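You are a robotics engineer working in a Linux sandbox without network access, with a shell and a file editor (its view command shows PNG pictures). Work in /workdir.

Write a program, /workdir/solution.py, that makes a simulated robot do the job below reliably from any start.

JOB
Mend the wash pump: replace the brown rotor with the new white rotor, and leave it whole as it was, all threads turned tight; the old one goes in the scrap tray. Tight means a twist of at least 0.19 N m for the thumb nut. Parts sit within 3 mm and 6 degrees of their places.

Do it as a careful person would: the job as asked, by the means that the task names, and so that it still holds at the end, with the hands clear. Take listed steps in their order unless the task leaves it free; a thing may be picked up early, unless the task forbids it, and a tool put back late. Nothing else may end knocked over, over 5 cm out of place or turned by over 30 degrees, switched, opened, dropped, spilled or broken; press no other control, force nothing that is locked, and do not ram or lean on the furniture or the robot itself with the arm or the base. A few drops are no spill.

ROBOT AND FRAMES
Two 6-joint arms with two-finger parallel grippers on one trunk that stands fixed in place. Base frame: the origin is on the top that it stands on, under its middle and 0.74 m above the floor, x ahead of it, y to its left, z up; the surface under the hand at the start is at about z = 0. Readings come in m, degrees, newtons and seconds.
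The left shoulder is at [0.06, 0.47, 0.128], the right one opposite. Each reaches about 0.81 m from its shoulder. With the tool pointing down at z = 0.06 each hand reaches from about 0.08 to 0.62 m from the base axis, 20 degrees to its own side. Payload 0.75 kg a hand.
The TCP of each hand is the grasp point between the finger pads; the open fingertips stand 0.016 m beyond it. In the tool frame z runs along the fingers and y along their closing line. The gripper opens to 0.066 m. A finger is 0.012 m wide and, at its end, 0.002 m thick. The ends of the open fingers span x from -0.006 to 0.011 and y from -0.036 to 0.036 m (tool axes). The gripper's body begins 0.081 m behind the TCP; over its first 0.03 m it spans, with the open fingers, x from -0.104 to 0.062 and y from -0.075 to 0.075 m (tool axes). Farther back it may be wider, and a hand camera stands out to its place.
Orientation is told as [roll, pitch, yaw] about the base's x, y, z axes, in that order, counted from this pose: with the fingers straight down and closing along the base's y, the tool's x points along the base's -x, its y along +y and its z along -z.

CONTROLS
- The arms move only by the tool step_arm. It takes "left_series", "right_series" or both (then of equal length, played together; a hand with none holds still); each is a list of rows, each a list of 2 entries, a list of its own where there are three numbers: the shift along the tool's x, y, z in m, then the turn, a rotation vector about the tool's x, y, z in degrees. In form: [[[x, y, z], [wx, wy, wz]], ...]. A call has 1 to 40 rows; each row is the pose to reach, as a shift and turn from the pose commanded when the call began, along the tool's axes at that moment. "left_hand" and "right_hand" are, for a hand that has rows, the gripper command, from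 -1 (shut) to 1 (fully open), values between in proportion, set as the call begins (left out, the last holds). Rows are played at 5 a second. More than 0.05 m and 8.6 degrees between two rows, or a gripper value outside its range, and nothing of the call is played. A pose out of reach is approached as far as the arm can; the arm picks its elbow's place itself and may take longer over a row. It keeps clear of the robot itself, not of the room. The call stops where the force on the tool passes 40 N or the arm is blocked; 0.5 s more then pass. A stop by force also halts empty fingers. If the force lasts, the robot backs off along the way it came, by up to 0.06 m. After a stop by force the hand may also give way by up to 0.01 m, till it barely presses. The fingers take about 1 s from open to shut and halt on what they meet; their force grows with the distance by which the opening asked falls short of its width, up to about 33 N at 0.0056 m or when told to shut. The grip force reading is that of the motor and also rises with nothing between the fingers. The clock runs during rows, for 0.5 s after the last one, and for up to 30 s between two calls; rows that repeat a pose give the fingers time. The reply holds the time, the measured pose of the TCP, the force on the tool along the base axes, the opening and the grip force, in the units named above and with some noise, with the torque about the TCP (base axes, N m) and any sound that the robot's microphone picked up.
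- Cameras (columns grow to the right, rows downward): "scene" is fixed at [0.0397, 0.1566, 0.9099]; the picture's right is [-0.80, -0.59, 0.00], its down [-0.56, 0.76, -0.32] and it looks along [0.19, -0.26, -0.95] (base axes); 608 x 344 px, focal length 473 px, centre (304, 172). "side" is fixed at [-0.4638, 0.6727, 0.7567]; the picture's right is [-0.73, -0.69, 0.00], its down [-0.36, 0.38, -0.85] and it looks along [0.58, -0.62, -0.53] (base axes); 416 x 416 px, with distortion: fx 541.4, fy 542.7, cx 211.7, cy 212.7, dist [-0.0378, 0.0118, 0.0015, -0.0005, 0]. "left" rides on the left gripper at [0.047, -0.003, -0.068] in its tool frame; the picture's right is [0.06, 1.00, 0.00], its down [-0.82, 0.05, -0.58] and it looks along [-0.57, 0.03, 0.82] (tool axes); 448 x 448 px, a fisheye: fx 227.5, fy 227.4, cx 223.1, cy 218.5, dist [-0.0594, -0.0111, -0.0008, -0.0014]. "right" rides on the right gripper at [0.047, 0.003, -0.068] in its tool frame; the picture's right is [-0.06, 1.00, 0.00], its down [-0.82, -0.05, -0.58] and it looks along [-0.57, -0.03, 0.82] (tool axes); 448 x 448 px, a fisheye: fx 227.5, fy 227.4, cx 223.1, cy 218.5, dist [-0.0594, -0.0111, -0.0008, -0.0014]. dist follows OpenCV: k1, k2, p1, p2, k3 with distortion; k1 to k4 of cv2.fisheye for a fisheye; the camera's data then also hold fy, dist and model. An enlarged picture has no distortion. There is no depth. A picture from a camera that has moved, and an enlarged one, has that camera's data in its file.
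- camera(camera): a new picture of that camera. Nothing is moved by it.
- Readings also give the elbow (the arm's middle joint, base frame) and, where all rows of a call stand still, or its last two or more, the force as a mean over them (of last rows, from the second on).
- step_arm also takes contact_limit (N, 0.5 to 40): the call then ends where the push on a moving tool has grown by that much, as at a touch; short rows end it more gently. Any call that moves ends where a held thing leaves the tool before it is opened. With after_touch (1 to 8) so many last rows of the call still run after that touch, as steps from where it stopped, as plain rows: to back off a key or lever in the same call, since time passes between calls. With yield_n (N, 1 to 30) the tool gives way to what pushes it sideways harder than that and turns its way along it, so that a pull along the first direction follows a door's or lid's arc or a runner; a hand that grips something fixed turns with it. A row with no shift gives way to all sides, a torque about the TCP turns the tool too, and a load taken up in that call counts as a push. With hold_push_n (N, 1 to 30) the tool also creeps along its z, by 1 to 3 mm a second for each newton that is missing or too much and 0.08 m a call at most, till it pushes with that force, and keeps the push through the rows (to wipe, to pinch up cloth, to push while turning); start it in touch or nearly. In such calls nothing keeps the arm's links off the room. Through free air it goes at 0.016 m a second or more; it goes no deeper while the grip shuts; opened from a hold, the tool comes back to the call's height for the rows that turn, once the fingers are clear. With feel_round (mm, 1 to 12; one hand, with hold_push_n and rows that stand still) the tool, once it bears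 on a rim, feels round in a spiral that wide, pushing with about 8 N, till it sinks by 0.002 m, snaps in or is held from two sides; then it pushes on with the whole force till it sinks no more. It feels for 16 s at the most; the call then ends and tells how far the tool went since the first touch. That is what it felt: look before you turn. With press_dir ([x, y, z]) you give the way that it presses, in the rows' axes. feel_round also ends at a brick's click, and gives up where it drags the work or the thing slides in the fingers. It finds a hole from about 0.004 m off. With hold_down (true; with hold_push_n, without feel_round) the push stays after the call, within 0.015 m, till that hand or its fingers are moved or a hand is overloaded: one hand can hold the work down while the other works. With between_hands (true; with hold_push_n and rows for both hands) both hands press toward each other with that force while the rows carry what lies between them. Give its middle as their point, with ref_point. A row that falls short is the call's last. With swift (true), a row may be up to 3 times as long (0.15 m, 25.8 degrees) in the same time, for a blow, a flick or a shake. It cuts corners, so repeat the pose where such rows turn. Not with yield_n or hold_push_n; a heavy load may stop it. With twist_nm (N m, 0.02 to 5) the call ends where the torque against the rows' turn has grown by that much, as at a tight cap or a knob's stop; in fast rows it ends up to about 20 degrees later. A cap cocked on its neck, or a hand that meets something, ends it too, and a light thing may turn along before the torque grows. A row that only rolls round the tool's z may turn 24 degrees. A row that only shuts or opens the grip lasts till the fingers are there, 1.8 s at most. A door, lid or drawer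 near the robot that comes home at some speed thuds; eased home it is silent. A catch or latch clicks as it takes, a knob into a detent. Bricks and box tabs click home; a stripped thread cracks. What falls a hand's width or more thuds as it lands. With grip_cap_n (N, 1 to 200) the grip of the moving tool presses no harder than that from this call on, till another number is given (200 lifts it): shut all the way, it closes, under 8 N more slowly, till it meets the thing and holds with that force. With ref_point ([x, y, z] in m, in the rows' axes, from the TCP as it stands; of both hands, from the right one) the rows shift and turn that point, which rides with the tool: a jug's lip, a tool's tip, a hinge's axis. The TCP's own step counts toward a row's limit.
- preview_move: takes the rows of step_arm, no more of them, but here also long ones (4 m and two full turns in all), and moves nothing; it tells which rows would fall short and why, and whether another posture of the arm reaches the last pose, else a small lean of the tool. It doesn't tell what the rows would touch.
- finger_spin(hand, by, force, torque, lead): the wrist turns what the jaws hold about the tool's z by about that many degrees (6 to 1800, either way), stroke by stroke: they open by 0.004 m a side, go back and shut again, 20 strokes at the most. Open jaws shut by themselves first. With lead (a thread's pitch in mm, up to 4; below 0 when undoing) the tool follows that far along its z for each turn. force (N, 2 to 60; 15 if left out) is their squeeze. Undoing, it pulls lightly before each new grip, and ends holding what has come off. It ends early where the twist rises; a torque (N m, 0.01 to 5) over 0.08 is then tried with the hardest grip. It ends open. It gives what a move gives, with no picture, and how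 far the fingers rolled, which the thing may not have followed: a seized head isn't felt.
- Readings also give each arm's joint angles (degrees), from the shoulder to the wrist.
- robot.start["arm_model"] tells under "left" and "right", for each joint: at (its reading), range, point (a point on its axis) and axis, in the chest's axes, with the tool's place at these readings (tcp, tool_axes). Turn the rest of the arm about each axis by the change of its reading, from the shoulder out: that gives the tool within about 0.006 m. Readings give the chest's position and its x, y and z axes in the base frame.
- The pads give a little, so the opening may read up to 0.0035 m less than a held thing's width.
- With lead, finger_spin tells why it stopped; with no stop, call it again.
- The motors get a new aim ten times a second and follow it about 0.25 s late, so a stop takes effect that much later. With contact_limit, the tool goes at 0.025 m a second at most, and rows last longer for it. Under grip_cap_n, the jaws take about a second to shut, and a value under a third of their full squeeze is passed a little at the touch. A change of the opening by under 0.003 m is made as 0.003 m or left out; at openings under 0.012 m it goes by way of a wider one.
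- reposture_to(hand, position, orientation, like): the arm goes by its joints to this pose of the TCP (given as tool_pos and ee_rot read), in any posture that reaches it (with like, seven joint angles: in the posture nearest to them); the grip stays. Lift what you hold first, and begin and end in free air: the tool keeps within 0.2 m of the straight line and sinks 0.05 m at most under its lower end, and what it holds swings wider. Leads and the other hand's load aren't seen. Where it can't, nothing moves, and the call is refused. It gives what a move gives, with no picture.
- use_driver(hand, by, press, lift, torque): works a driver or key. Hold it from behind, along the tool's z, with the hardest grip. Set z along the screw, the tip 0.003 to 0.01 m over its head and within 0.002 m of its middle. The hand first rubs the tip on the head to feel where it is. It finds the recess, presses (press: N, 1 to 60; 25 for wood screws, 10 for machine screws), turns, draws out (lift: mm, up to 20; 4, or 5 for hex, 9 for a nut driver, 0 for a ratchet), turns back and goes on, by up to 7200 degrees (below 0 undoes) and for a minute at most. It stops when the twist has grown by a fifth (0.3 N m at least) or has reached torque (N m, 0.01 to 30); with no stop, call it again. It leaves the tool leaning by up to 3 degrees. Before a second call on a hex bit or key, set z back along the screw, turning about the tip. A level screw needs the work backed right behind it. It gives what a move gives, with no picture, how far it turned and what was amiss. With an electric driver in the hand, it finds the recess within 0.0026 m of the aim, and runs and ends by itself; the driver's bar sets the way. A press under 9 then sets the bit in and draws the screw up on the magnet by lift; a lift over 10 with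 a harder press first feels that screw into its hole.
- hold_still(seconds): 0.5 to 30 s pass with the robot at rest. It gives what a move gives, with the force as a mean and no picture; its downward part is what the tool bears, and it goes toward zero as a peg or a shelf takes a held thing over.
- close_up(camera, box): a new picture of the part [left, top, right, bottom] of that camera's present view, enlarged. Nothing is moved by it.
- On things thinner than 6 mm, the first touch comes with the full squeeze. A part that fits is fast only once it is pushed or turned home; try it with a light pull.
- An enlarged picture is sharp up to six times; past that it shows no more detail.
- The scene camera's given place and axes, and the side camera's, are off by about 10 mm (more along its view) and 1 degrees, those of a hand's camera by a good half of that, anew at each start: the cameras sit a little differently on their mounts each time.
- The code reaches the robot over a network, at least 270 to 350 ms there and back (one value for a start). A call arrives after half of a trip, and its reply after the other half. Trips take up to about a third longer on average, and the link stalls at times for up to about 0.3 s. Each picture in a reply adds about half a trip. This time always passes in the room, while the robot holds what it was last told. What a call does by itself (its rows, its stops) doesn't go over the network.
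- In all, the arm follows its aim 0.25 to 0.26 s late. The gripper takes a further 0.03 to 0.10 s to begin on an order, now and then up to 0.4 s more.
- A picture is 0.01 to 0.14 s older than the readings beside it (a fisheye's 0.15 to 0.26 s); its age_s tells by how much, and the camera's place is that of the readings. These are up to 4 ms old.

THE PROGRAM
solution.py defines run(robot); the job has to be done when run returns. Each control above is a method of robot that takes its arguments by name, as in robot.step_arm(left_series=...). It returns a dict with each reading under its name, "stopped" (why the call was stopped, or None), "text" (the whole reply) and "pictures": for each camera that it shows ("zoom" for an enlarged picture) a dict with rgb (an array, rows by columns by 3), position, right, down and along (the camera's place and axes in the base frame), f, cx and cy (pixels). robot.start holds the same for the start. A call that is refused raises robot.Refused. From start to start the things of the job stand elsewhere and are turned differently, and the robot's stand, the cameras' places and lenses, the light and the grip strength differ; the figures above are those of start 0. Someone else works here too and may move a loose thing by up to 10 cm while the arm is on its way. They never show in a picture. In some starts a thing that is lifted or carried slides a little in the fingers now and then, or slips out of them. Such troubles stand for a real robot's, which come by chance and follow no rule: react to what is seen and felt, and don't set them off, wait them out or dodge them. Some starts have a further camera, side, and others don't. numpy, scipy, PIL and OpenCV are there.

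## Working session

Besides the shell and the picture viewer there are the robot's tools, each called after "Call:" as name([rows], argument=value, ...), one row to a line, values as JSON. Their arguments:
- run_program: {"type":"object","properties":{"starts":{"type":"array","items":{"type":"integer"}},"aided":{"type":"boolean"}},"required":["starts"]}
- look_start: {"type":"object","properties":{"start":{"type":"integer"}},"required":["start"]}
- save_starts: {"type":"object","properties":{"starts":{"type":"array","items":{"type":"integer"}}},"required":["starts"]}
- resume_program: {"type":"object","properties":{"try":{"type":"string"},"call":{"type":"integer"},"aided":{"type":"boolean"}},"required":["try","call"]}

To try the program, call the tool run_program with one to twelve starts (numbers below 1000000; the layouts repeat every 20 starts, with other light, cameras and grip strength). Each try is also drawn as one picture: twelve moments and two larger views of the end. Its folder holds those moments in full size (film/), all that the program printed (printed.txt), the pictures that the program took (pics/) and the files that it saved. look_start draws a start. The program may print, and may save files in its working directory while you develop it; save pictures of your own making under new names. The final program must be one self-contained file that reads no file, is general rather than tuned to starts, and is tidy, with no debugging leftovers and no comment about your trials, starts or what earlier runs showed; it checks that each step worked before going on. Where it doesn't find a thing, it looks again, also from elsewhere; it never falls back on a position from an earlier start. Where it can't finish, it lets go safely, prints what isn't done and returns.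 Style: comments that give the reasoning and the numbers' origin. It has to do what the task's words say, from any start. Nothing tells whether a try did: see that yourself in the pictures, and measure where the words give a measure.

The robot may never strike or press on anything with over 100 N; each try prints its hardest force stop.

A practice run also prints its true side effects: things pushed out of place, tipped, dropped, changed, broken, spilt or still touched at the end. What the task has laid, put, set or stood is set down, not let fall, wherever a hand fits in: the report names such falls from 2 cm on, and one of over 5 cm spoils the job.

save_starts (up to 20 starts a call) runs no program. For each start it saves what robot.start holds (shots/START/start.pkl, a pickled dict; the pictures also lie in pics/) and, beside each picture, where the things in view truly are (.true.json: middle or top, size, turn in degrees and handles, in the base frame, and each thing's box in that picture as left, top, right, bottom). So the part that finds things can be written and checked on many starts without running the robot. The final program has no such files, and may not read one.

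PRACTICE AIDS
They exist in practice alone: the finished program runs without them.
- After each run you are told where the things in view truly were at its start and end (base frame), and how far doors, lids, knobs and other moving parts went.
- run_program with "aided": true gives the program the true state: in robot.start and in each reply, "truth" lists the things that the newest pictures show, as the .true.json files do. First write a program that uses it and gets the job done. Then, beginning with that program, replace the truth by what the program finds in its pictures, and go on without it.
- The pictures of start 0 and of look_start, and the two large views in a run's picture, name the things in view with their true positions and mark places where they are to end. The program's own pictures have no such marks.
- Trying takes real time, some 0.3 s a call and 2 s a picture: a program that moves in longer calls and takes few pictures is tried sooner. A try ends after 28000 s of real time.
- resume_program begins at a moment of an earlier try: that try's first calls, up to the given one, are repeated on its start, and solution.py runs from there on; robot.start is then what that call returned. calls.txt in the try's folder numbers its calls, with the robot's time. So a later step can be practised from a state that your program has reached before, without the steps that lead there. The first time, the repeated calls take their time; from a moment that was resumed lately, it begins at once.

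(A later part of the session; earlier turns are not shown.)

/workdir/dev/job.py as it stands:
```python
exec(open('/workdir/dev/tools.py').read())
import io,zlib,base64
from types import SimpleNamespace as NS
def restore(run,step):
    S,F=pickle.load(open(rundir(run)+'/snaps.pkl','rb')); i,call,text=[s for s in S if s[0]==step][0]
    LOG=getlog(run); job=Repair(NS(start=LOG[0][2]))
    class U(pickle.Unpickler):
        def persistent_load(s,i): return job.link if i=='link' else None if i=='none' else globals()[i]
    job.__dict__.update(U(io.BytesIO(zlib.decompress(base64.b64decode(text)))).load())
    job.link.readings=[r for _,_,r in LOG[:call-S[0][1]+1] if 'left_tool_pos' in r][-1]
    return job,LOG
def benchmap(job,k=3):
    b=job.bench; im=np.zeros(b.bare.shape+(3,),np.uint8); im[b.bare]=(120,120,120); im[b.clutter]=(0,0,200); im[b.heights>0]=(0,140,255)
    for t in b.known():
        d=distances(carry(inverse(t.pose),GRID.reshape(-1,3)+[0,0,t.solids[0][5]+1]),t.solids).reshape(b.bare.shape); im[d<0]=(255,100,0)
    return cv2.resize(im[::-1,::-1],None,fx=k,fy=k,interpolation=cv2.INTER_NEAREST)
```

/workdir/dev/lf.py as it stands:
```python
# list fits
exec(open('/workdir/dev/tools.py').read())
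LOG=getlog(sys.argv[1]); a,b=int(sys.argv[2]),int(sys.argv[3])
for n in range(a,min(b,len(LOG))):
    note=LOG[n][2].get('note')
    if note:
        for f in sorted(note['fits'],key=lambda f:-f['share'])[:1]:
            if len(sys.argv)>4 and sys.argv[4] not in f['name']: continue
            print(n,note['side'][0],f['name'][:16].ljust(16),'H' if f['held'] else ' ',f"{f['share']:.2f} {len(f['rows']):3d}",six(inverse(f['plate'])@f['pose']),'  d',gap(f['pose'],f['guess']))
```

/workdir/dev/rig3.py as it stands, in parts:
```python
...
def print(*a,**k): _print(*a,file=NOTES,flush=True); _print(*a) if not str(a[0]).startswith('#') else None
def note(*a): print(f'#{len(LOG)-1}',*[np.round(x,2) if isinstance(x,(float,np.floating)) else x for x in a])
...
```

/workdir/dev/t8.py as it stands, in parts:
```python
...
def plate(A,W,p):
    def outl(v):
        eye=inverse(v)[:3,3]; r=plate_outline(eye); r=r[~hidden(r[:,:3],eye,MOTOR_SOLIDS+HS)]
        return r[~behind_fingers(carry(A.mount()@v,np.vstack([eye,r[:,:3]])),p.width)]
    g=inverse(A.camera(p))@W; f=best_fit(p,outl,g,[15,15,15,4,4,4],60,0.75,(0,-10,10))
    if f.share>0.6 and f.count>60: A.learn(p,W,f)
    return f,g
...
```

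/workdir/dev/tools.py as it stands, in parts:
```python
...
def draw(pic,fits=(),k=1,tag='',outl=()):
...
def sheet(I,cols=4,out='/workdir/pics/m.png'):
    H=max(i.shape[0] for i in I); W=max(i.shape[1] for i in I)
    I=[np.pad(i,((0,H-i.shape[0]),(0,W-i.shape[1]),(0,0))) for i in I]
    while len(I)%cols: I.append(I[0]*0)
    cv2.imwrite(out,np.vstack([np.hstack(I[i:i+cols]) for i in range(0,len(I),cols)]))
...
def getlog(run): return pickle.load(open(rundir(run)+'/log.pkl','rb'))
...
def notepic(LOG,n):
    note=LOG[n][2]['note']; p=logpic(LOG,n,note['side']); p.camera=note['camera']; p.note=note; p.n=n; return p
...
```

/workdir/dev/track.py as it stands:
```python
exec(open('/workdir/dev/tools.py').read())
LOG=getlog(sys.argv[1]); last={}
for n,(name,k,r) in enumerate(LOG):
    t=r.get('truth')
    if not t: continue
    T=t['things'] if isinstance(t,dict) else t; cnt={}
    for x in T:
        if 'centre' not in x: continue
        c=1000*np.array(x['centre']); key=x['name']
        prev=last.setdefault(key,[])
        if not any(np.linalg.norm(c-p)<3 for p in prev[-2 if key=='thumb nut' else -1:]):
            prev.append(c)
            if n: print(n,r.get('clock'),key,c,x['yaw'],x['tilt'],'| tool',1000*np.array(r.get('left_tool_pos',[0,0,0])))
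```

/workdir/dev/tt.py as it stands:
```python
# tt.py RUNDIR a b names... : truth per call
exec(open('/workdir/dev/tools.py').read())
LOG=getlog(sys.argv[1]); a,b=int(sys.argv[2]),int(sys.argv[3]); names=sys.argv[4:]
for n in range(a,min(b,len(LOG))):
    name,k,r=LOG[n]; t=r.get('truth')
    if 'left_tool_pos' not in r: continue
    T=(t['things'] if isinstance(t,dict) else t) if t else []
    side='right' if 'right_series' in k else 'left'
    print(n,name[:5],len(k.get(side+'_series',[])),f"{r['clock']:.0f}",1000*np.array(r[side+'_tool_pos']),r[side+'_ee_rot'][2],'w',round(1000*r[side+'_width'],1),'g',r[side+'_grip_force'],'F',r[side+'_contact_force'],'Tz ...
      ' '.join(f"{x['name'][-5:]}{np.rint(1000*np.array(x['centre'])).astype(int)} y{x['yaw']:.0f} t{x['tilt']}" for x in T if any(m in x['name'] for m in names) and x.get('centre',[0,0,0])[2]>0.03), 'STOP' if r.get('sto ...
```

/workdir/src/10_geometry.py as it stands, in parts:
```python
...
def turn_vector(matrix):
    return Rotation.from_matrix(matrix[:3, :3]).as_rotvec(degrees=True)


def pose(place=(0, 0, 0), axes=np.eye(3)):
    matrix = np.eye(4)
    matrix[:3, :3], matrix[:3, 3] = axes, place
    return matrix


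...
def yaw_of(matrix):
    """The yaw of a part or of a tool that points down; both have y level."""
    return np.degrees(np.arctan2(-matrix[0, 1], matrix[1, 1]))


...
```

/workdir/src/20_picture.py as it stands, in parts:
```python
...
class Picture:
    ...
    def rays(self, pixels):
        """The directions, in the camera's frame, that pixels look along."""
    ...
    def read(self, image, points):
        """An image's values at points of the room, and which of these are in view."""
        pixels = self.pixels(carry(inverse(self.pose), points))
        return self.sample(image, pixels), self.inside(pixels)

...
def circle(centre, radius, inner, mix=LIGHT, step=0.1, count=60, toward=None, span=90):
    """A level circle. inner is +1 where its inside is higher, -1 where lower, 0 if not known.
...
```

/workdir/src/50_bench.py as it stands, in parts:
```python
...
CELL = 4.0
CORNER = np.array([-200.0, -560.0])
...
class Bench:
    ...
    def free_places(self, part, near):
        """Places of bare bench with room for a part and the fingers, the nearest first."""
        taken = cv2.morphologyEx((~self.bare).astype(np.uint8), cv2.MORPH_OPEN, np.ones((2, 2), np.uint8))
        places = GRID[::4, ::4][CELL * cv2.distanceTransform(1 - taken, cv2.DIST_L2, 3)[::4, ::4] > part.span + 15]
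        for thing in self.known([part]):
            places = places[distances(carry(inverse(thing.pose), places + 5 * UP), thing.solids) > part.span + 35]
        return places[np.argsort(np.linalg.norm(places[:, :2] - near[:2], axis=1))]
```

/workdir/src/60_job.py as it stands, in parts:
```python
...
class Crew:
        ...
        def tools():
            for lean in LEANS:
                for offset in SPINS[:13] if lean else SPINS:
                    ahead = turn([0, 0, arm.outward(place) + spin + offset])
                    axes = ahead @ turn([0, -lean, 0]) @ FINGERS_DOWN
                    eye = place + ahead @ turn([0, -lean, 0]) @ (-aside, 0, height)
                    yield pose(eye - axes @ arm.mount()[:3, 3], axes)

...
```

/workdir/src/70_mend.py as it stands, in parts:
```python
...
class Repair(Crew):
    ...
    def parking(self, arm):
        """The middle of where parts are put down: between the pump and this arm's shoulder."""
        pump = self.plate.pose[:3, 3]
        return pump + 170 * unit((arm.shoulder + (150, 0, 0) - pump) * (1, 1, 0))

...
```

```bash
cd /workdir && for s in 5 7 12; do echo "=== $s"; python dev/track.py /workdir/runs/016_start$s | cut -c1-150 | awk 'NR<=70'; done; grep -h -c STOP runs/016_start*/notes.txt; sed -n 1,30p runs/016_start7/notes.txt | grep -v stroke; grep -v stroke runs/016_start7/notes.txt | sed -n 1,30p
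```

```text
=== 5
9 None brown rotor [270.  80.  55.] -90.0 0 | tool [0 0 0]
71 178.4 thumb nut [270. 133. 100.] 23.0 0 | tool [264.1 129.2 112.9]
80 207.4 thumb nut [270. 133. 103.] -165.0 0 | tool [264.  128.9 116.4]
80 207.4 thumb nut [270.  29.  97.] -90.0 0 | tool [264.  128.9 116.4]
95 250.6 thumb nut [269. 134. 114.] -52.0 0 | tool [262.9 130.3 128.7]
96 252.9 thumb nut [269. 135. 128.] -52.0 1 | tool [262.2 131.5 143.9]
96 252.9 thumb nut [270.  29.  97.] -90.0 0 | tool [262.2 131.5 143.9]
98 257.1 thumb nut [250. 250.  49.] -52.0 1 | tool [245.3 246.4  62.9]
100 259.2 thumb nut [252. 252.  28.] -52.0 1 | tool [247.2 247.7  41.9]
100 259.2 thumb nut [270.  29.  97.] -90.0 0 | tool [247.2 247.7  41.9]
101 264.7 thumb nut [249. 255.  19.] -52.0 0 | tool [244.6 251.4  32.8]
102 267.4 thumb nut [249. 254.   7.] -52.0 0 | tool [244.5 250.2  20.9]
102 267.4 thumb nut [270.  29.  97.] -90.0 0 | tool [244.5 250.2  20.9]
132 358.4 thumb nut [269.  28. 100.] 25.0 0 | tool [263.8  26.3 116.3]
133 None thumb nut [249. 254.   7.] -52.0 0 | tool [0 0 0]
141 387.1 thumb nut [269.  28. 103.] -165.0 0 | tool [263.9  26.7 118.8]
153 420.6 thumb nut [268.  31. 111.] 7.0 1 | tool [262.7  28.4 127.5]
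154 422.9 thumb nut [249. 254.   7.] -52.0 0 | tool [263.6  28.6 142.8]
154 422.9 thumb nut [269.  31. 126.] 7.0 1 | tool [263.6  28.6 142.8]
156 428.8 thumb nut [202. 284.  48.] 7.0 1 | tool [195.3 279.9  61.7]
157 None thumb nut [249. 254.   7.] -52.0 0 | tool [0 0 0]
158 430.9 thumb nut [202. 283.  27.] 7.0 0 | tool [196.2 278.9  41. ]
159 436.4 thumb nut [201. 286.  19.] 8.0 1 | tool [195.4 282.   33.4]
160 439.1 thumb nut [249. 254.   7.] -52.0 0 | tool [195.9 282.5  21.2]
160 439.1 thumb nut [201. 287.   7.] 7.0 1 | tool [195.9 282.5  21.2]
181 487.7 pump housing [286.  81.  95.] -90.0 0 | tool [263.6  77.9 126.8]
182 491.6 pump housing [284.  81. 147.] -91.0 1 | tool [262.2  78.4 179.8]
184 496.2 pump housing [378. 252.  71.] -91.0 2 | tool [358.  248.7 101.3]
186 498.4 pump housing [379. 252.  50.] -91.0 1 | tool [359.4 249.3  80.2]
187 503.9 pump housing [377. 255.  40.] -90.0 1 | tool [357.8 251.7  70.1]
188 506.5 pump housing [378. 255.  29.] -90.0 1 | tool [359.2 251.1  58.6]
209 554.9 diffuser ring [268.  83.  79.] -90.0 1 | tool [262.5  78.5  99.6]
210 557.6 diffuser ring [268.  80. 110.] -90.0 0 | tool [262.9  76.1 130.9]
212 563.1 diffuser ring [283. 315.  53.] -90.0 2 | tool [279.9 309.7  72. ]
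214 565.2 diffuser ring [284. 315.  33.] -90.0 1 | tool [281.  310.7  51.4]
215 570.7 diffuser ring [282. 317.  25.] -90.0 1 | tool [279.8 312.2  43.9]
216 576.2 diffuser ring [281. 319.  23.] -90.0 0 | tool [278.5 314.1  41.2]
217 578.5 diffuser ring [282. 319.  13.] -90.0 0 | tool [279.4 314.   30.6]
241 639.5 brown rotor [269.  80.  59.] -90.0 2 | tool [303.5 460.1 241.7]
242 643.0 brown rotor [269.  80. 103.] -90.0 2 | tool [303.5 460.1 241.7]
245 650.2 brown rotor [ 277. -311.  213.] -137.0 8 | tool [303.4 460.1 241.8]
246 652.9 brown rotor [ 288. -468.  211.] -158.0 10 | tool [303.4 460.1 241.8]
248 658.5 brown rotor [ 312. -131.   72.] -106.0 2 | tool [303.4 460.1 241.9]
251 662.0 brown rotor [ 312. -130.   51.] -106.0 1 | tool [303.4 460.2 241.9]
252 667.4 brown rotor [ 308. -131.   41.] -106.0 0 | tool [303.2 460.3 241.9]
254 675.6 brown rotor [ 310. -131.   27.] -106.0 0 | tool [303.2 460.3 242. ]
272 722.7 white rotor [208. -48.  46.] -46.0 1 | tool [303.1 460.3 242.1]
274 727.2 white rotor [266.  81. 115.] -46.0 1 | tool [303.1 460.3 242.2]
275 732.7 white rotor [267.  77. 115.] -46.0 1 | tool [303.1 460.3 242.2]
279 737.7 white rotor [270.  82.  87.] -46.0 0 | tool [303.1 460.3 242.2]
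282 754.1 white rotor [271.  80.  90.] -47.0 0 | tool [303.1 460.3 242.2]
284 761.9 white rotor [270.  80.  78.] -47.0 0 | tool [303.1 460.3 242.2]
287 772.2 white rotor [269.  81.  55.] -47.0 0 | tool [303.1 460.3 242.2]
309 828.0 diffuser ring [281. 320.  37.] -89.0 0 | tool [277.8 314.9  56.1]
311 833.7 diffuser ring [271.  81. 126.] -90.0 1 | tool [264.7  77.4 147.5]
312 839.1 diffuser ring [270.  82. 118.] -90.0 1 | tool [263.8  78.5 139.6]
313 844.6 diffuser ring [270.  82. 121.] -90.0 1 | tool [263.6  78.5 143.2]
317 849.2 diffuser ring [270.  80. 100.] -90.0 0 | tool [264.3  77.  121.6]
318 854.7 diffuser ring [270.  81.  94.] -90.0 0 | tool [264.3  77.6 115.3]
322 873.4 diffuser ring [270.  80.  85.] -90.0 0 | tool [264.4  77.  106.5]
323 878.8 diffuser ring [270.  80.  82.] -90.0 0 | tool [264.7  76.2 104. ]
325 882.1 diffuser ring [270.  80.  71.] -90.0 0 | tool [264.8  76.4  92.9]
346 936.2 pump housing [376. 257.  51.] -91.0 0 | tool [356.5 253.   81.9]
348 941.4 pump housing [285.  84. 161.] -90.0 1 | tool [261.8  80.8 193.3]
349 946.9 pump housing [285.  81. 159.] -90.0 1 | tool [262.   77.6 191.5]
353 951.6 pump housing [286.  80. 137.] -90.0 0 | tool [262.7  77.6 169.4]
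354 957.1 pump housing [286.  81. 131.] -90.0 1 | tool [262.7  77.2 163.8]
355 962.6 pump housing [286.  80. 135.] -90.0 0 | tool [263.1  77.1 167.1]
358 975.8 pump housing [286.  80. 124.] -90.0 0 | tool [262.8  76.8 156.1]
361 987.0 pump housing [286.  80.  86.] -90.0 0 | tool [263.2  76.4 118.8]
=== 7
70 168.7 thumb nut [270.  83. 100.] 25.0 0 | tool [268.6  80.8 112.1]
79 198.4 thumb nut [270.  83. 103.] -162.0 0 | tool [268.8  81.5 115.2]
79 198.4 thumb nut [270. -21.  97.] -90.0 0 | tool [268.8  81.5 115.2]
91 231.8 thumb nut [270.  82. 113.] 12.0 0 | tool [269.   81.8 127. ]
92 233.6 thumb nut [269.  83. 130.] 12.0 0 | tool [268.3  82.8 143.8]
92 233.6 thumb nut [270. -22.  97.] -90.0 0 | tool [268.3  82.8 143.8]
94 237.8 thumb nut [251. 199.  49.] 12.0 2 | tool [249.3 199.3  62.5]
96 239.9 thumb nut [251. 200.  26.] 12.0 1 | tool [249.8 200.7  39.9]
96 239.9 thumb nut [270. -22.  97.] -90.0 0 | tool [249.8 200.7  39.9]
97 245.4 thumb nut [249. 201.  19.] 12.0 0 | tool [248.  201.1  33.2]
98 248.2 thumb nut [249. 202.   7.] 12.0 0 | tool [247.8 202.1  21. ]
98 248.2 thumb nut [270. -22.  97.] -90.0 0 | tool [247.8 202.1  21. ]
132 363.4 thumb nut [269. -21. 100.] 27.0 0 | tool [268.3 -23.6 110.9]
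133 None thumb nut [249. 201.   7.] 12.0 0 | tool [0 0 0]
142 398.8 thumb nut [270. -21. 103.] -158.0 0 | tool [268.3 -23.5 115. ]
154 438.7 thumb nut [270. -21. 106.] -46.0 0 | tool [268.4 -22.5 121.1]
155 None thumb nut [249. 201.   7.] 12.0 0 | tool [0 0 0]
157 443.3 thumb nut [269. -20. 118.] -46.0 0 | tool [268.  -21.7 133.1]
158 445.6 thumb nut [269. -20. 135.] -46.0 0 | tool [268.1 -22.  150.4]
159 None thumb nut [249. 201.   7.] 12.0 0 | tool [0 0 0]
160 451.6 thumb nut [217. 247.  48.] -46.0 2 | tool [215.  246.   63.1]
163 454.8 thumb nut [217. 246.  27.] -46.0 1 | tool [215.3 245.7  41.7]
164 460.2 thumb nut [249. 201.   7.] 12.0 0 | tool [214.5 247.8  34.4]
164 460.2 thumb nut [216. 248.  19.] -45.0 1 | tool [214.5 247.8  34.4]
165 462.9 thumb nut [217. 249.   7.] -46.0 1 | tool [214.8 248.9  21.9]
166 465.6 thumb nut [249. 201.   7.] 12.0 0 | tool [214.7 249.4  22.2]
186 512.1 pump housing [286.  31.  95.] -90.0 0 | tool [268.5  29.5 125.4]
187 515.5 pump housing [285.  30.  86.] -90.0 0 | tool [268.4  29.2 163.3]
195 542.8 pump motor [255.  34.  58.] -90.0 6 | tool [381.5 367.7 129.1]
195 542.8 pump housing [285.  37.  89.] -90.0 6 | tool [381.5 367.7 129.1]
219 None diffuser ring [270.  37.  73.] -90.0 6 | tool [0 0 0]
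219 None brown rotor [270.  34.  58.] -90.0 6 | tool [0 0 0]
220 614.2 pump motor [255.  25.  59.] -90.0 7 | tool [240.8  26.1 130.9]
220 614.2 diffuser ring [270.  22.  74.] -90.0 7 | tool [240.8  26.1 130.9]
220 614.2 pump housing [285.  20.  90.] -90.0 7 | tool [240.8  26.1 130.9]
220 614.2 brown rotor [269.  25.  59.] -92.0 7 | tool [240.8  26.1 130.9]
=== 12
82 209.2 thumb nut [220.  82. 100.] 25.0 0 | tool [219.1  84.5 112.9]
91 237.7 thumb nut [219.  82. 103.] -162.0 0 | tool [218.9  84.3 115.4]
91 237.7 thumb nut [221. -22.  97.] -89.0 0 | tool [218.9  84.3 115.4]
104 277.1 thumb nut [218.  85. 113.] 6.0 0 | tool [217.8  87.2 125.3]
105 279.3 thumb nut [219.  84. 129.] 6.0 0 | tool [218.7  86.2 140.8]
105 279.3 thumb nut [220. -21.  97.] -90.0 0 | tool [218.7  86.2 140.8]
107 283.2 thumb nut [215. 195.  48.] 6.0 2 | tool [214.  197.8  60.5]
109 285.3 thumb nut [217. 194.  28.] 6.0 1 | tool [216.8 196.3  40.5]
109 285.3 thumb nut [220. -21.  97.] -90.0 0 | tool [216.8 196.3  40.5]
110 290.8 thumb nut [214. 197.  19.] 7.0 0 | tool [213.8 199.3  30.9]
111 293.4 thumb nut [215. 196.   7.] 6.0 0 | tool [214.3 198.6  19.3]
111 293.4 thumb nut [220. -21.  97.] -90.0 0 | tool [214.3 198.6  19.3]
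148 419.9 thumb nut [220. -22. 100.] 26.0 0 | tool [220.  -19.8 113.5]
149 None thumb nut [215. 196.   7.] 6.0 0 | tool [0 0 0]
157 449.5 thumb nut [220. -22. 103.] -158.0 0 | tool [220.  -18.3 115.9]
171 494.8 thumb nut [219. -22. 111.] 17.0 0 | tool [220.1 -18.7 122.3]
172 497.1 thumb nut [215. 196.   7.] 6.0 0 | tool [219.3 -16.4 140.2]
172 497.1 thumb nut [219. -22. 103.] 17.0 0 | tool [219.3 -16.4 140.2]
5
5
1
5
0
7
6
5
5
1
4
5
#-1 t=0 STEP 0 find the pump
#3 t=9 STEP 1 find the white rotor
#4 t=9 calibrate right
#21 t=45 identify right white rotor 
#24 t=51 STEP 2 find bare bench for the parts
#26 t=59 calibrate left
#46 t=94 STEP 3 take off the first thumb nut
#90 t=230 lift left first thumb nut
#105 t=264 STEP 4 take off the second thumb nut
#-1 t=0 STEP 0 find the pump
#3 t=9 STEP 1 find the white rotor
#4 t=9 calibrate right
#21 t=45 identify right white rotor 
#24 t=51 STEP 2 find bare bench for the parts
#26 t=59 calibrate left
#46 t=94 STEP 3 take off the first thumb nut
#90 t=230 lift left first thumb nut
#105 t=264 STEP 4 take off the second thumb nut
#156 t=441 lift left second thumb nut
#172 t=477 STEP 5 take off the housing
#185 t=510 lift left housing
#187 STOP step_arm stopped in row 11 (left hand): the held thing left the tool; the commanded pose is now the measured one
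the left arm was stopped: stopped in row 11 (left hand): the held thing left the tool; the commanded pose is now the measured one; trying again
#187 t=516 back_off left
#190 t=521 identify left housing 
#194 t=529 identify left housing 
#197 t=545 identify left housing 
#202 t=556 identify left housing 
#206 t=566 identify left housing 
#209 t=583 identify left housing 
#215 t=602 identify left housing 
#217 t=607 identify left housing 
#219 t=612 identify left housing 
#220 STOP step_arm stopped in row 5 (left hand): the force on the tool passed its limit at 52 N (the readings are from after the stop); the commanded pose is now the measured one
the left arm was stopped: stopped in row 5 (left hand): the force on the tool passed its limit at 52 N (the readings are from after the stop); the commanded pose is now the measured one; trying again
#220 t=614 back_off left
#222 t=617 identify left housing 
#225 t=621 identify left housing 
#227 t=630 identify left housing 
```

```bash
cd /workdir && python dev/track.py /workdir/runs/016_start5 | cut -c1-150 | awk 'NR>70'; python dev/tt.py /workdir/runs/016_start5 378 420 nut | cut -c1-220; python dev/lf.py /workdir/runs/016_start5 378 420
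```

```text
382 1041.6 thumb nut [249. 255.  31.] -51.0 0 | tool [243.8 250.2  48.1]
384 1045.2 thumb nut [310. 302.   7.] 47.0 180 | tool [241.  244.8 156.9]
384 1045.2 thumb nut [201. 287.   7.] 7.0 0 | tool [241.  244.8 156.9]
400 1089.5 thumb nut [308. 302.  31.] 47.0 180 | tool [305.4 298.2  43.6]
402 1095.3 thumb nut [278. 167. 145.] 150.0 177 | tool [271.1 162.  157.9]
402 1095.3 thumb nut [201. 287.   7.] 7.0 0 | tool [271.1 162.  157.9]
403 1097.4 thumb nut [272. 135. 144.] 172.0 176 | tool [264.9 130.9 157.7]
404 1102.9 thumb nut [270. 133. 143.] 173.0 176 | tool [262.9 128.7 156.7]
404 1102.9 thumb nut [201. 287.   7.] 7.0 0 | tool [262.9 128.7 156.7]
408 1107.6 thumb nut [272. 131. 122.] 172.0 175 | tool [264.3 126.8 134.6]
409 1113.0 thumb nut [271. 132. 116.] 172.0 174 | tool [263.5 126.9 129.2]
409 1113.0 thumb nut [201. 287.   7.] 7.0 0 | tool [263.5 126.9 129.2]
413 1131.7 thumb nut [270. 130. 109.] 170.0 175 | tool [262.8 126.1 121.6]
418 1147.6 thumb nut [-1455.  1086.  -727.] 151.0 90 | tool [263.  125.1 120.6]
418 1147.6 thumb nut [201. 287.   7.] 7.0 0 | tool [263.  125.1 120.6]
419 1152.4 thumb nut [-2829.  1834.  -727.] 152.0 90 | tool [263.3 125.3 120.1]
420 1154.8 thumb nut [-3177.  2018.  -727.] 152.0 90 | tool [263.1 125.4 120. ]
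420 1154.8 thumb nut [201. 287.   7.] 7.0 0 | tool [263.1 125.4 120. ]
421 1157.5 thumb nut [-3279.  2071.  -727.] -28.0 90 | tool [262.  127.2 156.7]
378 step_ 9 1026 [245.5 249.2  26.5] -30.0 w 35.1 g 0.1 F [-0.8, 0.0, 0.0] Tz 0.01 |  
379 step_ 23 1031 [245.1 249.3  24.9] -30.2 w 35.1 g 0.0 F [-0.8, 0.8, -0.5] Tz 0.06 |  
380 step_ 23 1037 [245.  249.7  23.8] -30.2 w 35.1 g 0.1 F [-0.2, 0.7, -0.4] Tz 0.0 |  
381 step_ 6 1039 [244.9 249.6  24. ] -30.2 w 23.1 g 32.5 F [-1.6, 0.2, -0.6] Tz 0.04 |  
382 step_ 9 1042 [243.8 250.2  48.1] -30.5 w 23.1 g 33.0 F [0.3, -0.5, -1.9] Tz -0.01 | b nut[249 255  31] y-51 t0 
384 step_ 20 1045 [241.  244.8 156.9] -25.0 w 0.0 g 26.0 F [1.3, -2.2, 0.7] Tz -0.05 |  STOP
385 step_ 6 1048 [240.8 244.8 156.8] -25.0 w 35.9 g 0.0 F [1.7, -0.1, 0.6] Tz -0.03 |  
386 step_ 9 1050 [238.2 246.1 193.9] -25.5 w 35.9 g 0.1 F [-1.9, 1.0, -3.8] Tz 0.04 |  
388 step_ 6 1054 [238.8 246.1 194.6] -25.5 w 66.0 g 0.2 F [-0.2, 1.6, -1.5] Tz -0.05 |  
389 step_ 10 1057 [322.2 287.1  99.7] -31.8 w 66.0 g 0.1 F [2.3, 0.1, 2.7] Tz 0.01 |  
392 step_ 6 1062 [321.2 287.4  98.8] -31.7 w 35.1 g 0.2 F [-0.1, -1.3, 0.9] Tz -0.04 |  
393 step_ 6 1065 [309.7 296.   50.8] -30.2 w 35.1 g 0.0 F [0.9, -0.7, 2.2] Tz 0.0 |  
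394 step_ 23 1070 [305.6 296.   45.9] -30.3 w 35.1 g 0.2 F [-0.4, 0.6, -1.6] Tz 0.07 |  
395 step_ 23 1076 [306.2 298.8  45.6] -30.4 w 35.1 g 0.0 F [0.3, 0.8, -0.8] Tz 0.03 |  
397 step_ 9 1079 [307.9 298.8  21.6] -30.0 w 35.1 g 0.0 F [-3.0, 2.2, 0.6] Tz -0.07 |  
398 step_ 23 1084 [307.1 298.2  19.5] -29.9 w 35.1 g 0.1 F [1.0, -0.7, -0.4] Tz 0.02 |  
399 step_ 6 1087 [307.1 298.2  19.6] -29.9 w 23.4 g 33.3 F [-0.4, -0.2, 0.2] Tz 0.01 |  
400 step_ 9 1090 [305.4 298.2  43.6] -30.0 w 23.4 g 33.1 F [0.1, -0.1, -1.7] Tz 0.03 | b nut[308 302  31] y47 t180 
402 step_ 20 1095 [271.1 162.  157.9] 70.9 w 23.4 g 32.7 F [-2.8, 5.5, -3.0] Tz -0.03 | b nut[278 167 145] y150 t177 
403 step_ 6 1097 [264.9 130.9 157.7] 93.0 w 23.4 g 32.8 F [-2.6, 5.6, -2.7] Tz -0.07 | b nut[272 135 144] y172 t176 
404 step_ 23 1103 [262.9 128.7 156.7] 93.3 w 23.4 g 33.2 F [-1.4, 2.0, -1.5] Tz 0.0 | b nut[270 133 143] y173 t176 
408 step_ 9 1108 [264.3 126.8 134.6] 93.5 w 23.4 g 32.8 F [0.9, 0.8, 0.8] Tz -0.02 | b nut[272 131 122] y172 t175 
409 step_ 23 1113 [263.5 126.9 129.2] 93.5 w 23.4 g 33.3 F [-0.2, -0.3, 0.1] Tz -0.02 | b nut[271 132 116] y172 t174 
410 step_ 23 1118 [262.6 127.9 127.7] 93.1 w 23.4 g 33.4 F [0.2, -0.7, -2.1] Tz -0.01 | b nut[270 133 115] y172 t174 
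411 step_ 23 1124 [261.8 127.9 129.1] 93.5 w 23.4 g 33.0 F [-0.9, 2.4, -0.9] Tz 0.03 | b nut[269 133 116] y172 t174 
412 step_ 23 1129 [262.3 127.2 129.2] 93.7 w 23.4 g 33.2 F [0.4, 0.2, -0.4] Tz 0.01 | b nut[270 132 116] y172 t174 
413 step_ 7 1132 [262.8 126.1 121.6] 93.7 w 23.4 g 33.1 F [-1.9, 1.9, 4.2] Tz 0.02 | b nut[270 130 109] y170 t175 
414 step_ 23 1137 [262.7 125.8 121.6] 93.5 w 23.4 g 32.8 F [-0.4, -0.1, 3.2] Tz 0.0 | b nut[270 130 109] y170 t175 
416 step_ 18 1142 [261.5 123.7 121.9] 154.2 w 23.4 g 33.3 F [-1.2, -1.1, 4.2] Tz 0.04 | b nut[269 128 109] y-130 t175 
418 step_ 17 1148 [263.  125.1 120.6] 91.8 w 35.4 g 0.0 F [1.2, -2.3, 1.8] Tz -0.08 |  
419 step_ 17 1152 [263.3 125.3 120.1] 153.9 w 0.0 g 24.1 F [0.0, -1.1, 0.3] Tz 0.11 |  
383 l first thumb nut  H 0.89  71 [-21.85 174.49  23.7    0.72   0.67   0.29]   d [ 0.17 -0.62 -0.75  1.36  1.85  0.01]
391 l first thumb nut    0.61  92 [ 38.29 222.52  -1.85   0.03   0.4    4.38]   d [ 0.29 -1.48 -1.85  0.03  0.4   4.38]
396 l first thumb nut    0.80  92 [ 38.17 221.82  -4.     0.33   0.74   4.37]   d [-0.11 -0.7  -2.15  0.29  0.36 -0.01]
401 l first thumb nut  H 0.77  74 [ 36.87 222.22  19.32   2.57   3.04   4.54]   d [-0.22 -0.3  -0.58  2.14  2.28 -0.02]
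405 l first thumb nut  H 0.77  77 [ -0.1   53.6  132.22   0.59   1.98 129.89]   d [-0.26 -0.38  0.03 -1.83  1.23  0.01]
406 l plate              0.98 263 [-0.29 -0.01  0.08 -0.05  0.04 -0.06]   d [-0.29 -0.01  0.08 -0.05  0.04 -0.06]
407 l motor              1.00  21 [-0.57  0.41 -0.03  0.04  0.05 -0.26]   d [-0.   -0.09 -0.    0.   -0.   -0.03]
415 l first thumb nut  H 0.64  74 [  0.36  50.82  97.26  -1.92   0.17 129.66]   d [ 0.15  0.03 -0.25 -0.39 -1.05  0.01]
417 l first thumb nut  H 0.61  74 [  -0.89   48.5    97.53   10.46    1.24 -169.56]   d [-0.49 -0.23  0.07 -0.01 -0.01 -0.  ]
```

```bash
cd /workdir && python dev/tt.py /workdir/runs/016_start7 182 224 housing motor | cut -c1-240; ls runs/016_start5 runs/016_start5/film; python - <<'E'
exec(open('/workdir/dev/tools.py').read())
L=getlog('/workdir/runs/016_start5')
for n in (383,384,385,386): print(n,L[n][0],{k:(v if 'series' not in k else len(v)) for k,v in L[n][1].items()}); 
print(L[384][2]['text'])
print(L[387][2].get('truth'))
E
```

```text
183 step_ 9 502 [268.2  29.2 118. ] -1.5 w 40.7 g 0.0 F [1.6, -2.4, 0.7] Tz 0.02 | motor[255  30  55] y-90 t0 using[285  31  86] y-90 t0 
184 step_ 23 508 [268.3  29.8 116. ] -1.5 w 40.7 g 0.1 F [-0.8, 0.4, 0.1] Tz 0.0 | motor[255  30  55] y-90 t0 using[285  31  86] y-90 t0 
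185 step_ 6 510 [268.3  29.7 116.1] -1.5 w 29.0 g 33.5 F [-0.5, 0.9, -0.7] Tz -0.03 | motor[255  30  55] y-90 t0 using[285  31  86] y-90 t0 
186 step_ 5 512 [268.5  29.5 125.4] -1.5 w 29.0 g 33.6 F [0.2, -1.9, -0.6] Tz 0.0 | motor[255  30  55] y-90 t0 using[286  31  95] y-90 t0 
187 step_ 15 516 [268.4  29.2 163.3] -1.6 w 0.0 g 22.3 F [1.6, -2.5, 1.1] Tz 0.01 | motor[255  30  55] y-90 t0 using[285  30  86] y-90 t0 STOP
188 step_ 6 518 [268.5  29.  163.2] -1.6 w 36.1 g 0.2 F [1.5, -3.8, 2.4] Tz -0.01 | motor[255  30  55] y-90 t0 using[285  30  86] y-90 t0 
189 step_ 9 521 [267.7  30.5 203.1] -1.7 w 36.1 g 0.1 F [-2.9, 3.0, -3.4] Tz 0.03 | motor[255  30  55] y-90 t0 using[285  30  86] y-90 t0 
191 step_ 6 525 [268.1  30.4 206. ] -1.7 w 66.0 g 0.0 F [-2.8, 5.7, -2.6] Tz 0.01 | motor[255  30  55] y-90 t0 using[285  30  86] y-90 t0 
192 step_ 17 529 [ 234.2 -116.   133.7] -75.3 w 66.0 g 0.1 F [0.3, -1.5, 2.8] Tz 0.07 | motor[255  30  55] y-90 t0 using[285  30  86] y-90 t0 
195 step_ 20 543 [381.5 367.7 129.1] -16.1 w 66.0 g 0.1 F [-1.3, 0.7, -1.8] Tz 0.12 | motor[255  34  58] y-90 t6 using[285  37  89] y-90 t6 
196 step_ 5 545 [399.1 414.8 127.4] -10.4 w 66.0 g 0.0 F [0.6, -0.2, 1.4] Tz 0.08 | motor[255  34  58] y-90 t6 using[285  37  89] y-90 t6 
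198 step_ 15 549 [376.4 116.9 130. ] -49.5 w 66.0 g 0.0 F [-4.0, 3.7, -0.5] Tz 0.11 | motor[255  34  58] y-90 t6 using[285  37  89] y-90 t6 
200 step_ 20 555 [301.8 470.  238.6] -0.9 w 66.0 g 0.1 F [3.9, -0.7, 2.4] Tz 0.07 | motor[255  34  58] y-90 t6 using[285  37  89] y-90 t6 
201 step_ 3 556 [301.  470.2 238.5] -1.0 w 66.0 g 0.2 F [3.7, -1.2, 1.3] Tz 0.04 | motor[255  34  58] y-90 t6 using[285  37  89] y-90 t6 
203 step_ 20 563 [225.9 -29.6 244.4] -64.7 w 66.0 g 0.0 F [-2.5, 6.2, -2.9] Tz 0.03 | motor[255  34  58] y-90 t6 using[285  37  89] y-90 t6 
204 step_ 10 566 [ 222.1 -130.8  128.3] -76.8 w 66.0 g 0.0 F [-0.1, -1.4, 2.6] Tz 0.07 | motor[255  34  58] y-90 t6 using[285  37  89] y-90 t6 
207 step_ 20 579 [320.9 284.4 153.6] -20.9 w 66.0 g 0.0 F [4.2, -1.7, 0.9] Tz 0.06 | motor[255  34  58] y-90 t6 using[285  37  89] y-90 t6 
208 step_ 16 583 [388.8 577.5 123.7] 16.5 w 66.0 g 0.1 F [1.5, -0.1, 1.7] Tz -0.04 | motor[255  34  58] y-90 t6 using[285  37  89] y-90 t6 
210 step_ 14 588 [170.6 428.4 113. ] -23.3 w 66.0 g 0.1 F [1.8, 0.3, 1.9] Tz -0.08 | motor[255  34  58] y-90 t6 using[285  37  89] y-90 t6 
213 step_ 20 600 [259.7 180.4 254. ] -57.4 w 66.0 g 0.1 F [-2.1, 4.2, -2.9] Tz -0.02 | motor[255  34  58] y-90 t6 using[285  37  89] y-90 t6 
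214 step_ 1 602 [259.8 180.3 254.1] -57.4 w 66.0 g 0.1 F [-3.2, 4.9, -3.3] Tz -0.01 | motor[255  34  58] y-90 t6 using[285  37  89] y-90 t6 
216 step_ 16 607 [459.8 160.8 123.6] -68.8 w 66.0 g 0.1 F [6.9, -4.1, 0.6] Tz 0.0 | motor[255  34  58] y-90 t6 using[285  37  89] y-90 t6 
218 step_ 14 612 [254.5  54.5 127.5] -81.4 w 66.0 g 0.0 F [2.0, -4.7, 0.4] Tz -0.01 | motor[255  34  58] y-90 t6 using[285  37  89] y-90 t6 
220 step_ 12 614 [240.8  26.1 130.9] -82.8 w 66.0 g 0.2 F [2.7, -5.6, 2.4] Tz 0.14 | motor[255  25  59] y-90 t7 using[285  20  90] y-90 t7 STOP
221 step_ 9 617 [238.6  26.9 170. ] -83.4 w 66.0 g 0.0 F [0.1, 1.1, -1.7] Tz -0.01 | motor[255  25  59] y-90 t7 using[285  20  90] y-90 t7 
223 step_ 10 621 [ 226.8 -121.3  136.7] -76.2 w 66.0 g 0.1 F [0.2, -0.4, 2.8] Tz -0.05 | motor[255  25  59] y-90 t7 using[285  20  90] y-90 t7 
runs/016_start5:
calls.txt
film
film.png
log.pkl
notes.txt
pics
printed.txt
snaps.pkl
solution.py

runs/016_start5/film:
00_0s.png
01_49s.png
02_89s.png
03_163s.png
04_272s.png
05_423s.png
06_583s.png
07_767s.png
08_947s.png
09_1167s.png
10_1289s.png
11_1470s.png
383 close_up {'camera': 'left', 'box': [189, 156, 265, 232]}
384 step_arm {'left_series': 20}
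385 step_arm {'left_series': 6, 'left_hand': 0.09090909090909083}
386 step_arm {'left_series': 9}
clock: 1045.2
left_tool_pos: [0.241, 0.2448, 0.1569]
left_ee_rot: [-4.3, -0.2, -25.0]
left_contact_force: [1.3, -2.2, 0.7]
left_torque: [0.04, 0.05, -0.05]
left_width: 0.0
left_grip_force: 26.0
left_joint angles: [48.5, -12.6, 0.0, 117.7, 4.0, 73.2, 22.4]
left_elbow: [0.055, 0.476, 0.4342]
right_tool_pos: [0.2899, -0.4721, 0.2428]
right_ee_rot: [0.5, 2.0, 1.1]
right_contact_force: [-0.8, -0.2, -0.2]
right_torque: [0.0, 0.02, 0.02]
right_width: 0.0445
right_grip_force: 0.0
right_joint angles: [-0.9, -23.0, 0.0, 110.1, 0.5, 94.9, -2.0]
right_elbow: [-0.0019, -0.4688, 0.4271]
left joints allow a turn about the tool's z of: [190.0, -150.0]
chest position: [0.0001, 0.0002, 0.1279]
chest axes: [[1.0, 0.0, 0.0], [0.0, 1.0, 0.0], [0.0, 0.0, 1.0]]
heard: thud
stopped in row 8 (left hand): the held thing left the tool; the commanded pose is now the measured one
[{'name': 'pump motor', 'centre': [0.255, 0.08, 0.055], 'size': [0.122, 0.091, 0.094], 'yaw': -90.0, 'tilt': 0, 'foot_top_z': [0.008, 0.102]}, {'name': 'white rotor', 'centre': [0.27, 0.081, 0.055], 'size': [0.034, 0.034, 0.046], 'yaw': -47.0, 'tilt': 0, 'foot_top_z': [0.032, 0.078]}, {'name': 'diffuser ring', 'centre': [0.27, 0.08, 0.071], 'size': [0.046, 0.046, 0.025], 'yaw': -90.0, 'tilt': 0, 'foot_top_z': [0.058, 0.083]}, {'name': 'pump housing', 'centre': [0.286, 0.08, 0.086], 'size': [0.12, 0.09, 0.056], 'yaw': -90.0, 'tilt': 0, 'foot_top_z': [0.058, 0.114]}, {'name': 'thumb nut', 'centre': [0.31, 0.302, 0.007], 'size': [0.025, 0.025, 0.014], 'yaw': 47.0, 'tilt': 180, 'foot_top_z': [0.0, 0.014]}, {'name': 'thumb nut', 'centre': [0.201, 0.287, 0.007], 'size': [0.025, 0.025, 0.014], 'yaw': 7.0, 'tilt': 0, 'foot_top_z': [0.0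, 0.014]}, {'name': 'brown rotor', 'centre': [0.31, -0.131, 0.027], 'size': [0.034, 0.034, 0.046], 'yaw': -106.0, 'tilt': 0, 'foot_top_z': [0.004, 0.05]}, {'name': 'scrap', 'top': [0.31, -0.131, 0.004], 'size': [0.144, 0.104], 'yaw': -95.0}, {'name': 'scrap tray', 'centre': [0.31, -0.131, 0.015], 'size': [0.15, 0.11, 0.03], 'yaw': -95.0, 'tilt': 0, 'foot_top_z': [0.0, 0.03]}, {'name': 'leaflet', 'centre': [0.559, -0.042, 0.133], 'size': [0.42, 0.193, 0.265], 'yaw': -100.0, 'tilt': 0, 'foot_top_z': [0.0, 0.265]}]
```

```bash
cd /workdir && python - <<'E'
exec(open('/workdir/dev/job.py').read())
job,LOG=restore('/workdir/runs/016_start16',5)
b=LOG[0][2]['bench']; job.bench.bare,job.bench.clutter,job.bench.heights=b['bare'],b['clutter'],b['heights']
im=benchmap(job)
P=job.bench.free_places(job.housing,job.parking(job.left)); print(len(P),P[:5],job.parking(job.left),job.plate.pose[:3,3],yaw_of(job.plate.pose))
for p in P:
    c=((p[:2]-CORNER)/CELL); cv2.circle(im,(int((280-c[1])*3),int((229-c[0])*3)),2,(0,255,0),-1)
sc=cv2.imread(glob.glob('/workdir/runs/016_start16/film/11*')[0])
sheet([im,cv2.resize(sc,None,fx=690/sc.shape[0],fy=690/sc.shape[0])],2)
E
```

```text
0 [] [172.89 177.16   0.  ] [156.   8.   0.] -0.0
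```

View /workdir/pics/m.png

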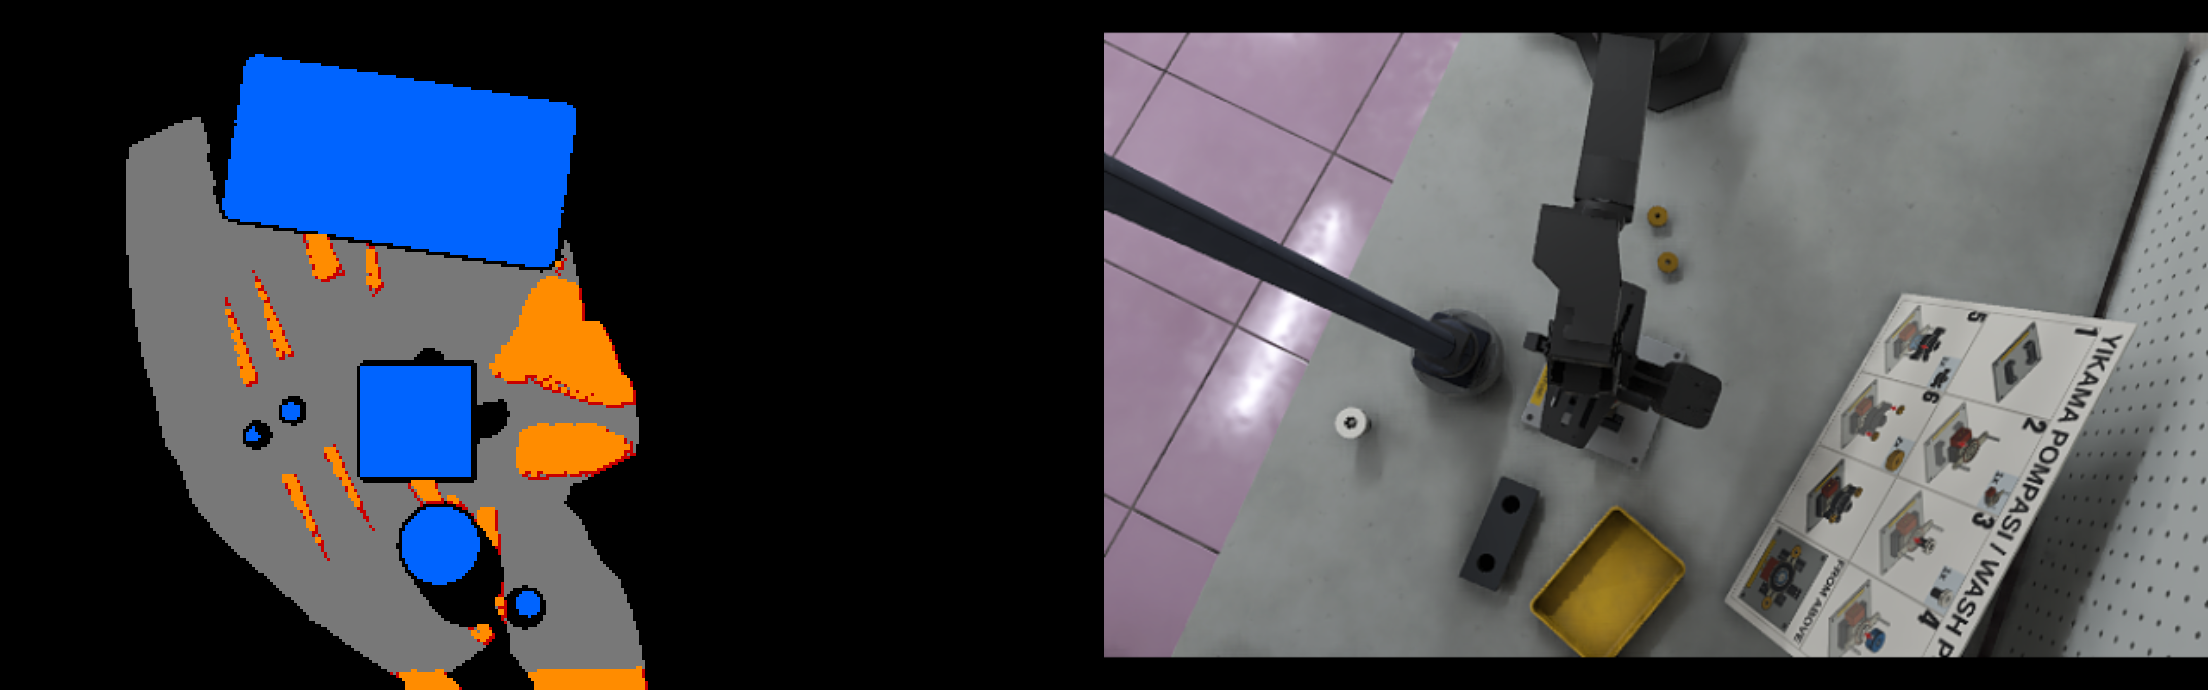

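```bash
cd /workdir && python - <<'E'
exec(open('/workdir/dev/job.py').read())
LOG=getlog('/workdir/runs/016_start16')
I=[]
for n,(name,k,r) in enumerate(LOG[:110]):
    if name=='camera' and k['camera']=='left':
        p=notepic(LOG,n); note=p.note
        im=draw(p,tag=n)
        px=np.stack(np.meshgrid(np.arange(448),np.arange(448)),-1); rays=p.rays(px)@note['mount'][:3,:3].T
        m=(rays[...,0]>-0.43*rays[...,2]).astype(np.uint8)
        c=cv2.findContours(m,cv2.RETR_LIST,cv2.CHAIN_APPROX_NONE)[0]; cv2.drawContours(im,c,-1,(0,0,255),1)
        I.append(im); print(n,note['mount'][:3,3],turn_vector(note['mount']),note['width'])
sheet(I[:8],4)
E
```

```text
31 [ 33.65  -0.31 -63.23] [-28.55 -26.36  83.88] 66.10000000000001
33 [ 33.56  -0.43 -63.27] [-28.57 -26.25  83.93] 66.10000000000001
36 [ 33.58  -0.33 -63.22] [-28.52 -26.31  83.91] 66.10000000000001
39 [ 33.7   -0.28 -63.16] [-28.58 -26.44  83.87] 66.10000000000001
42 [ 33.73  -0.37 -63.15] [-28.64 -26.4   83.89] 66.10000000000001
45 [ 33.74  -0.39 -63.13] [-28.65 -26.4   83.89] 66.10000000000001
100 [ 33.77  -0.32 -63.12] [-28.64 -26.41  83.88] 65.69999999999999
```

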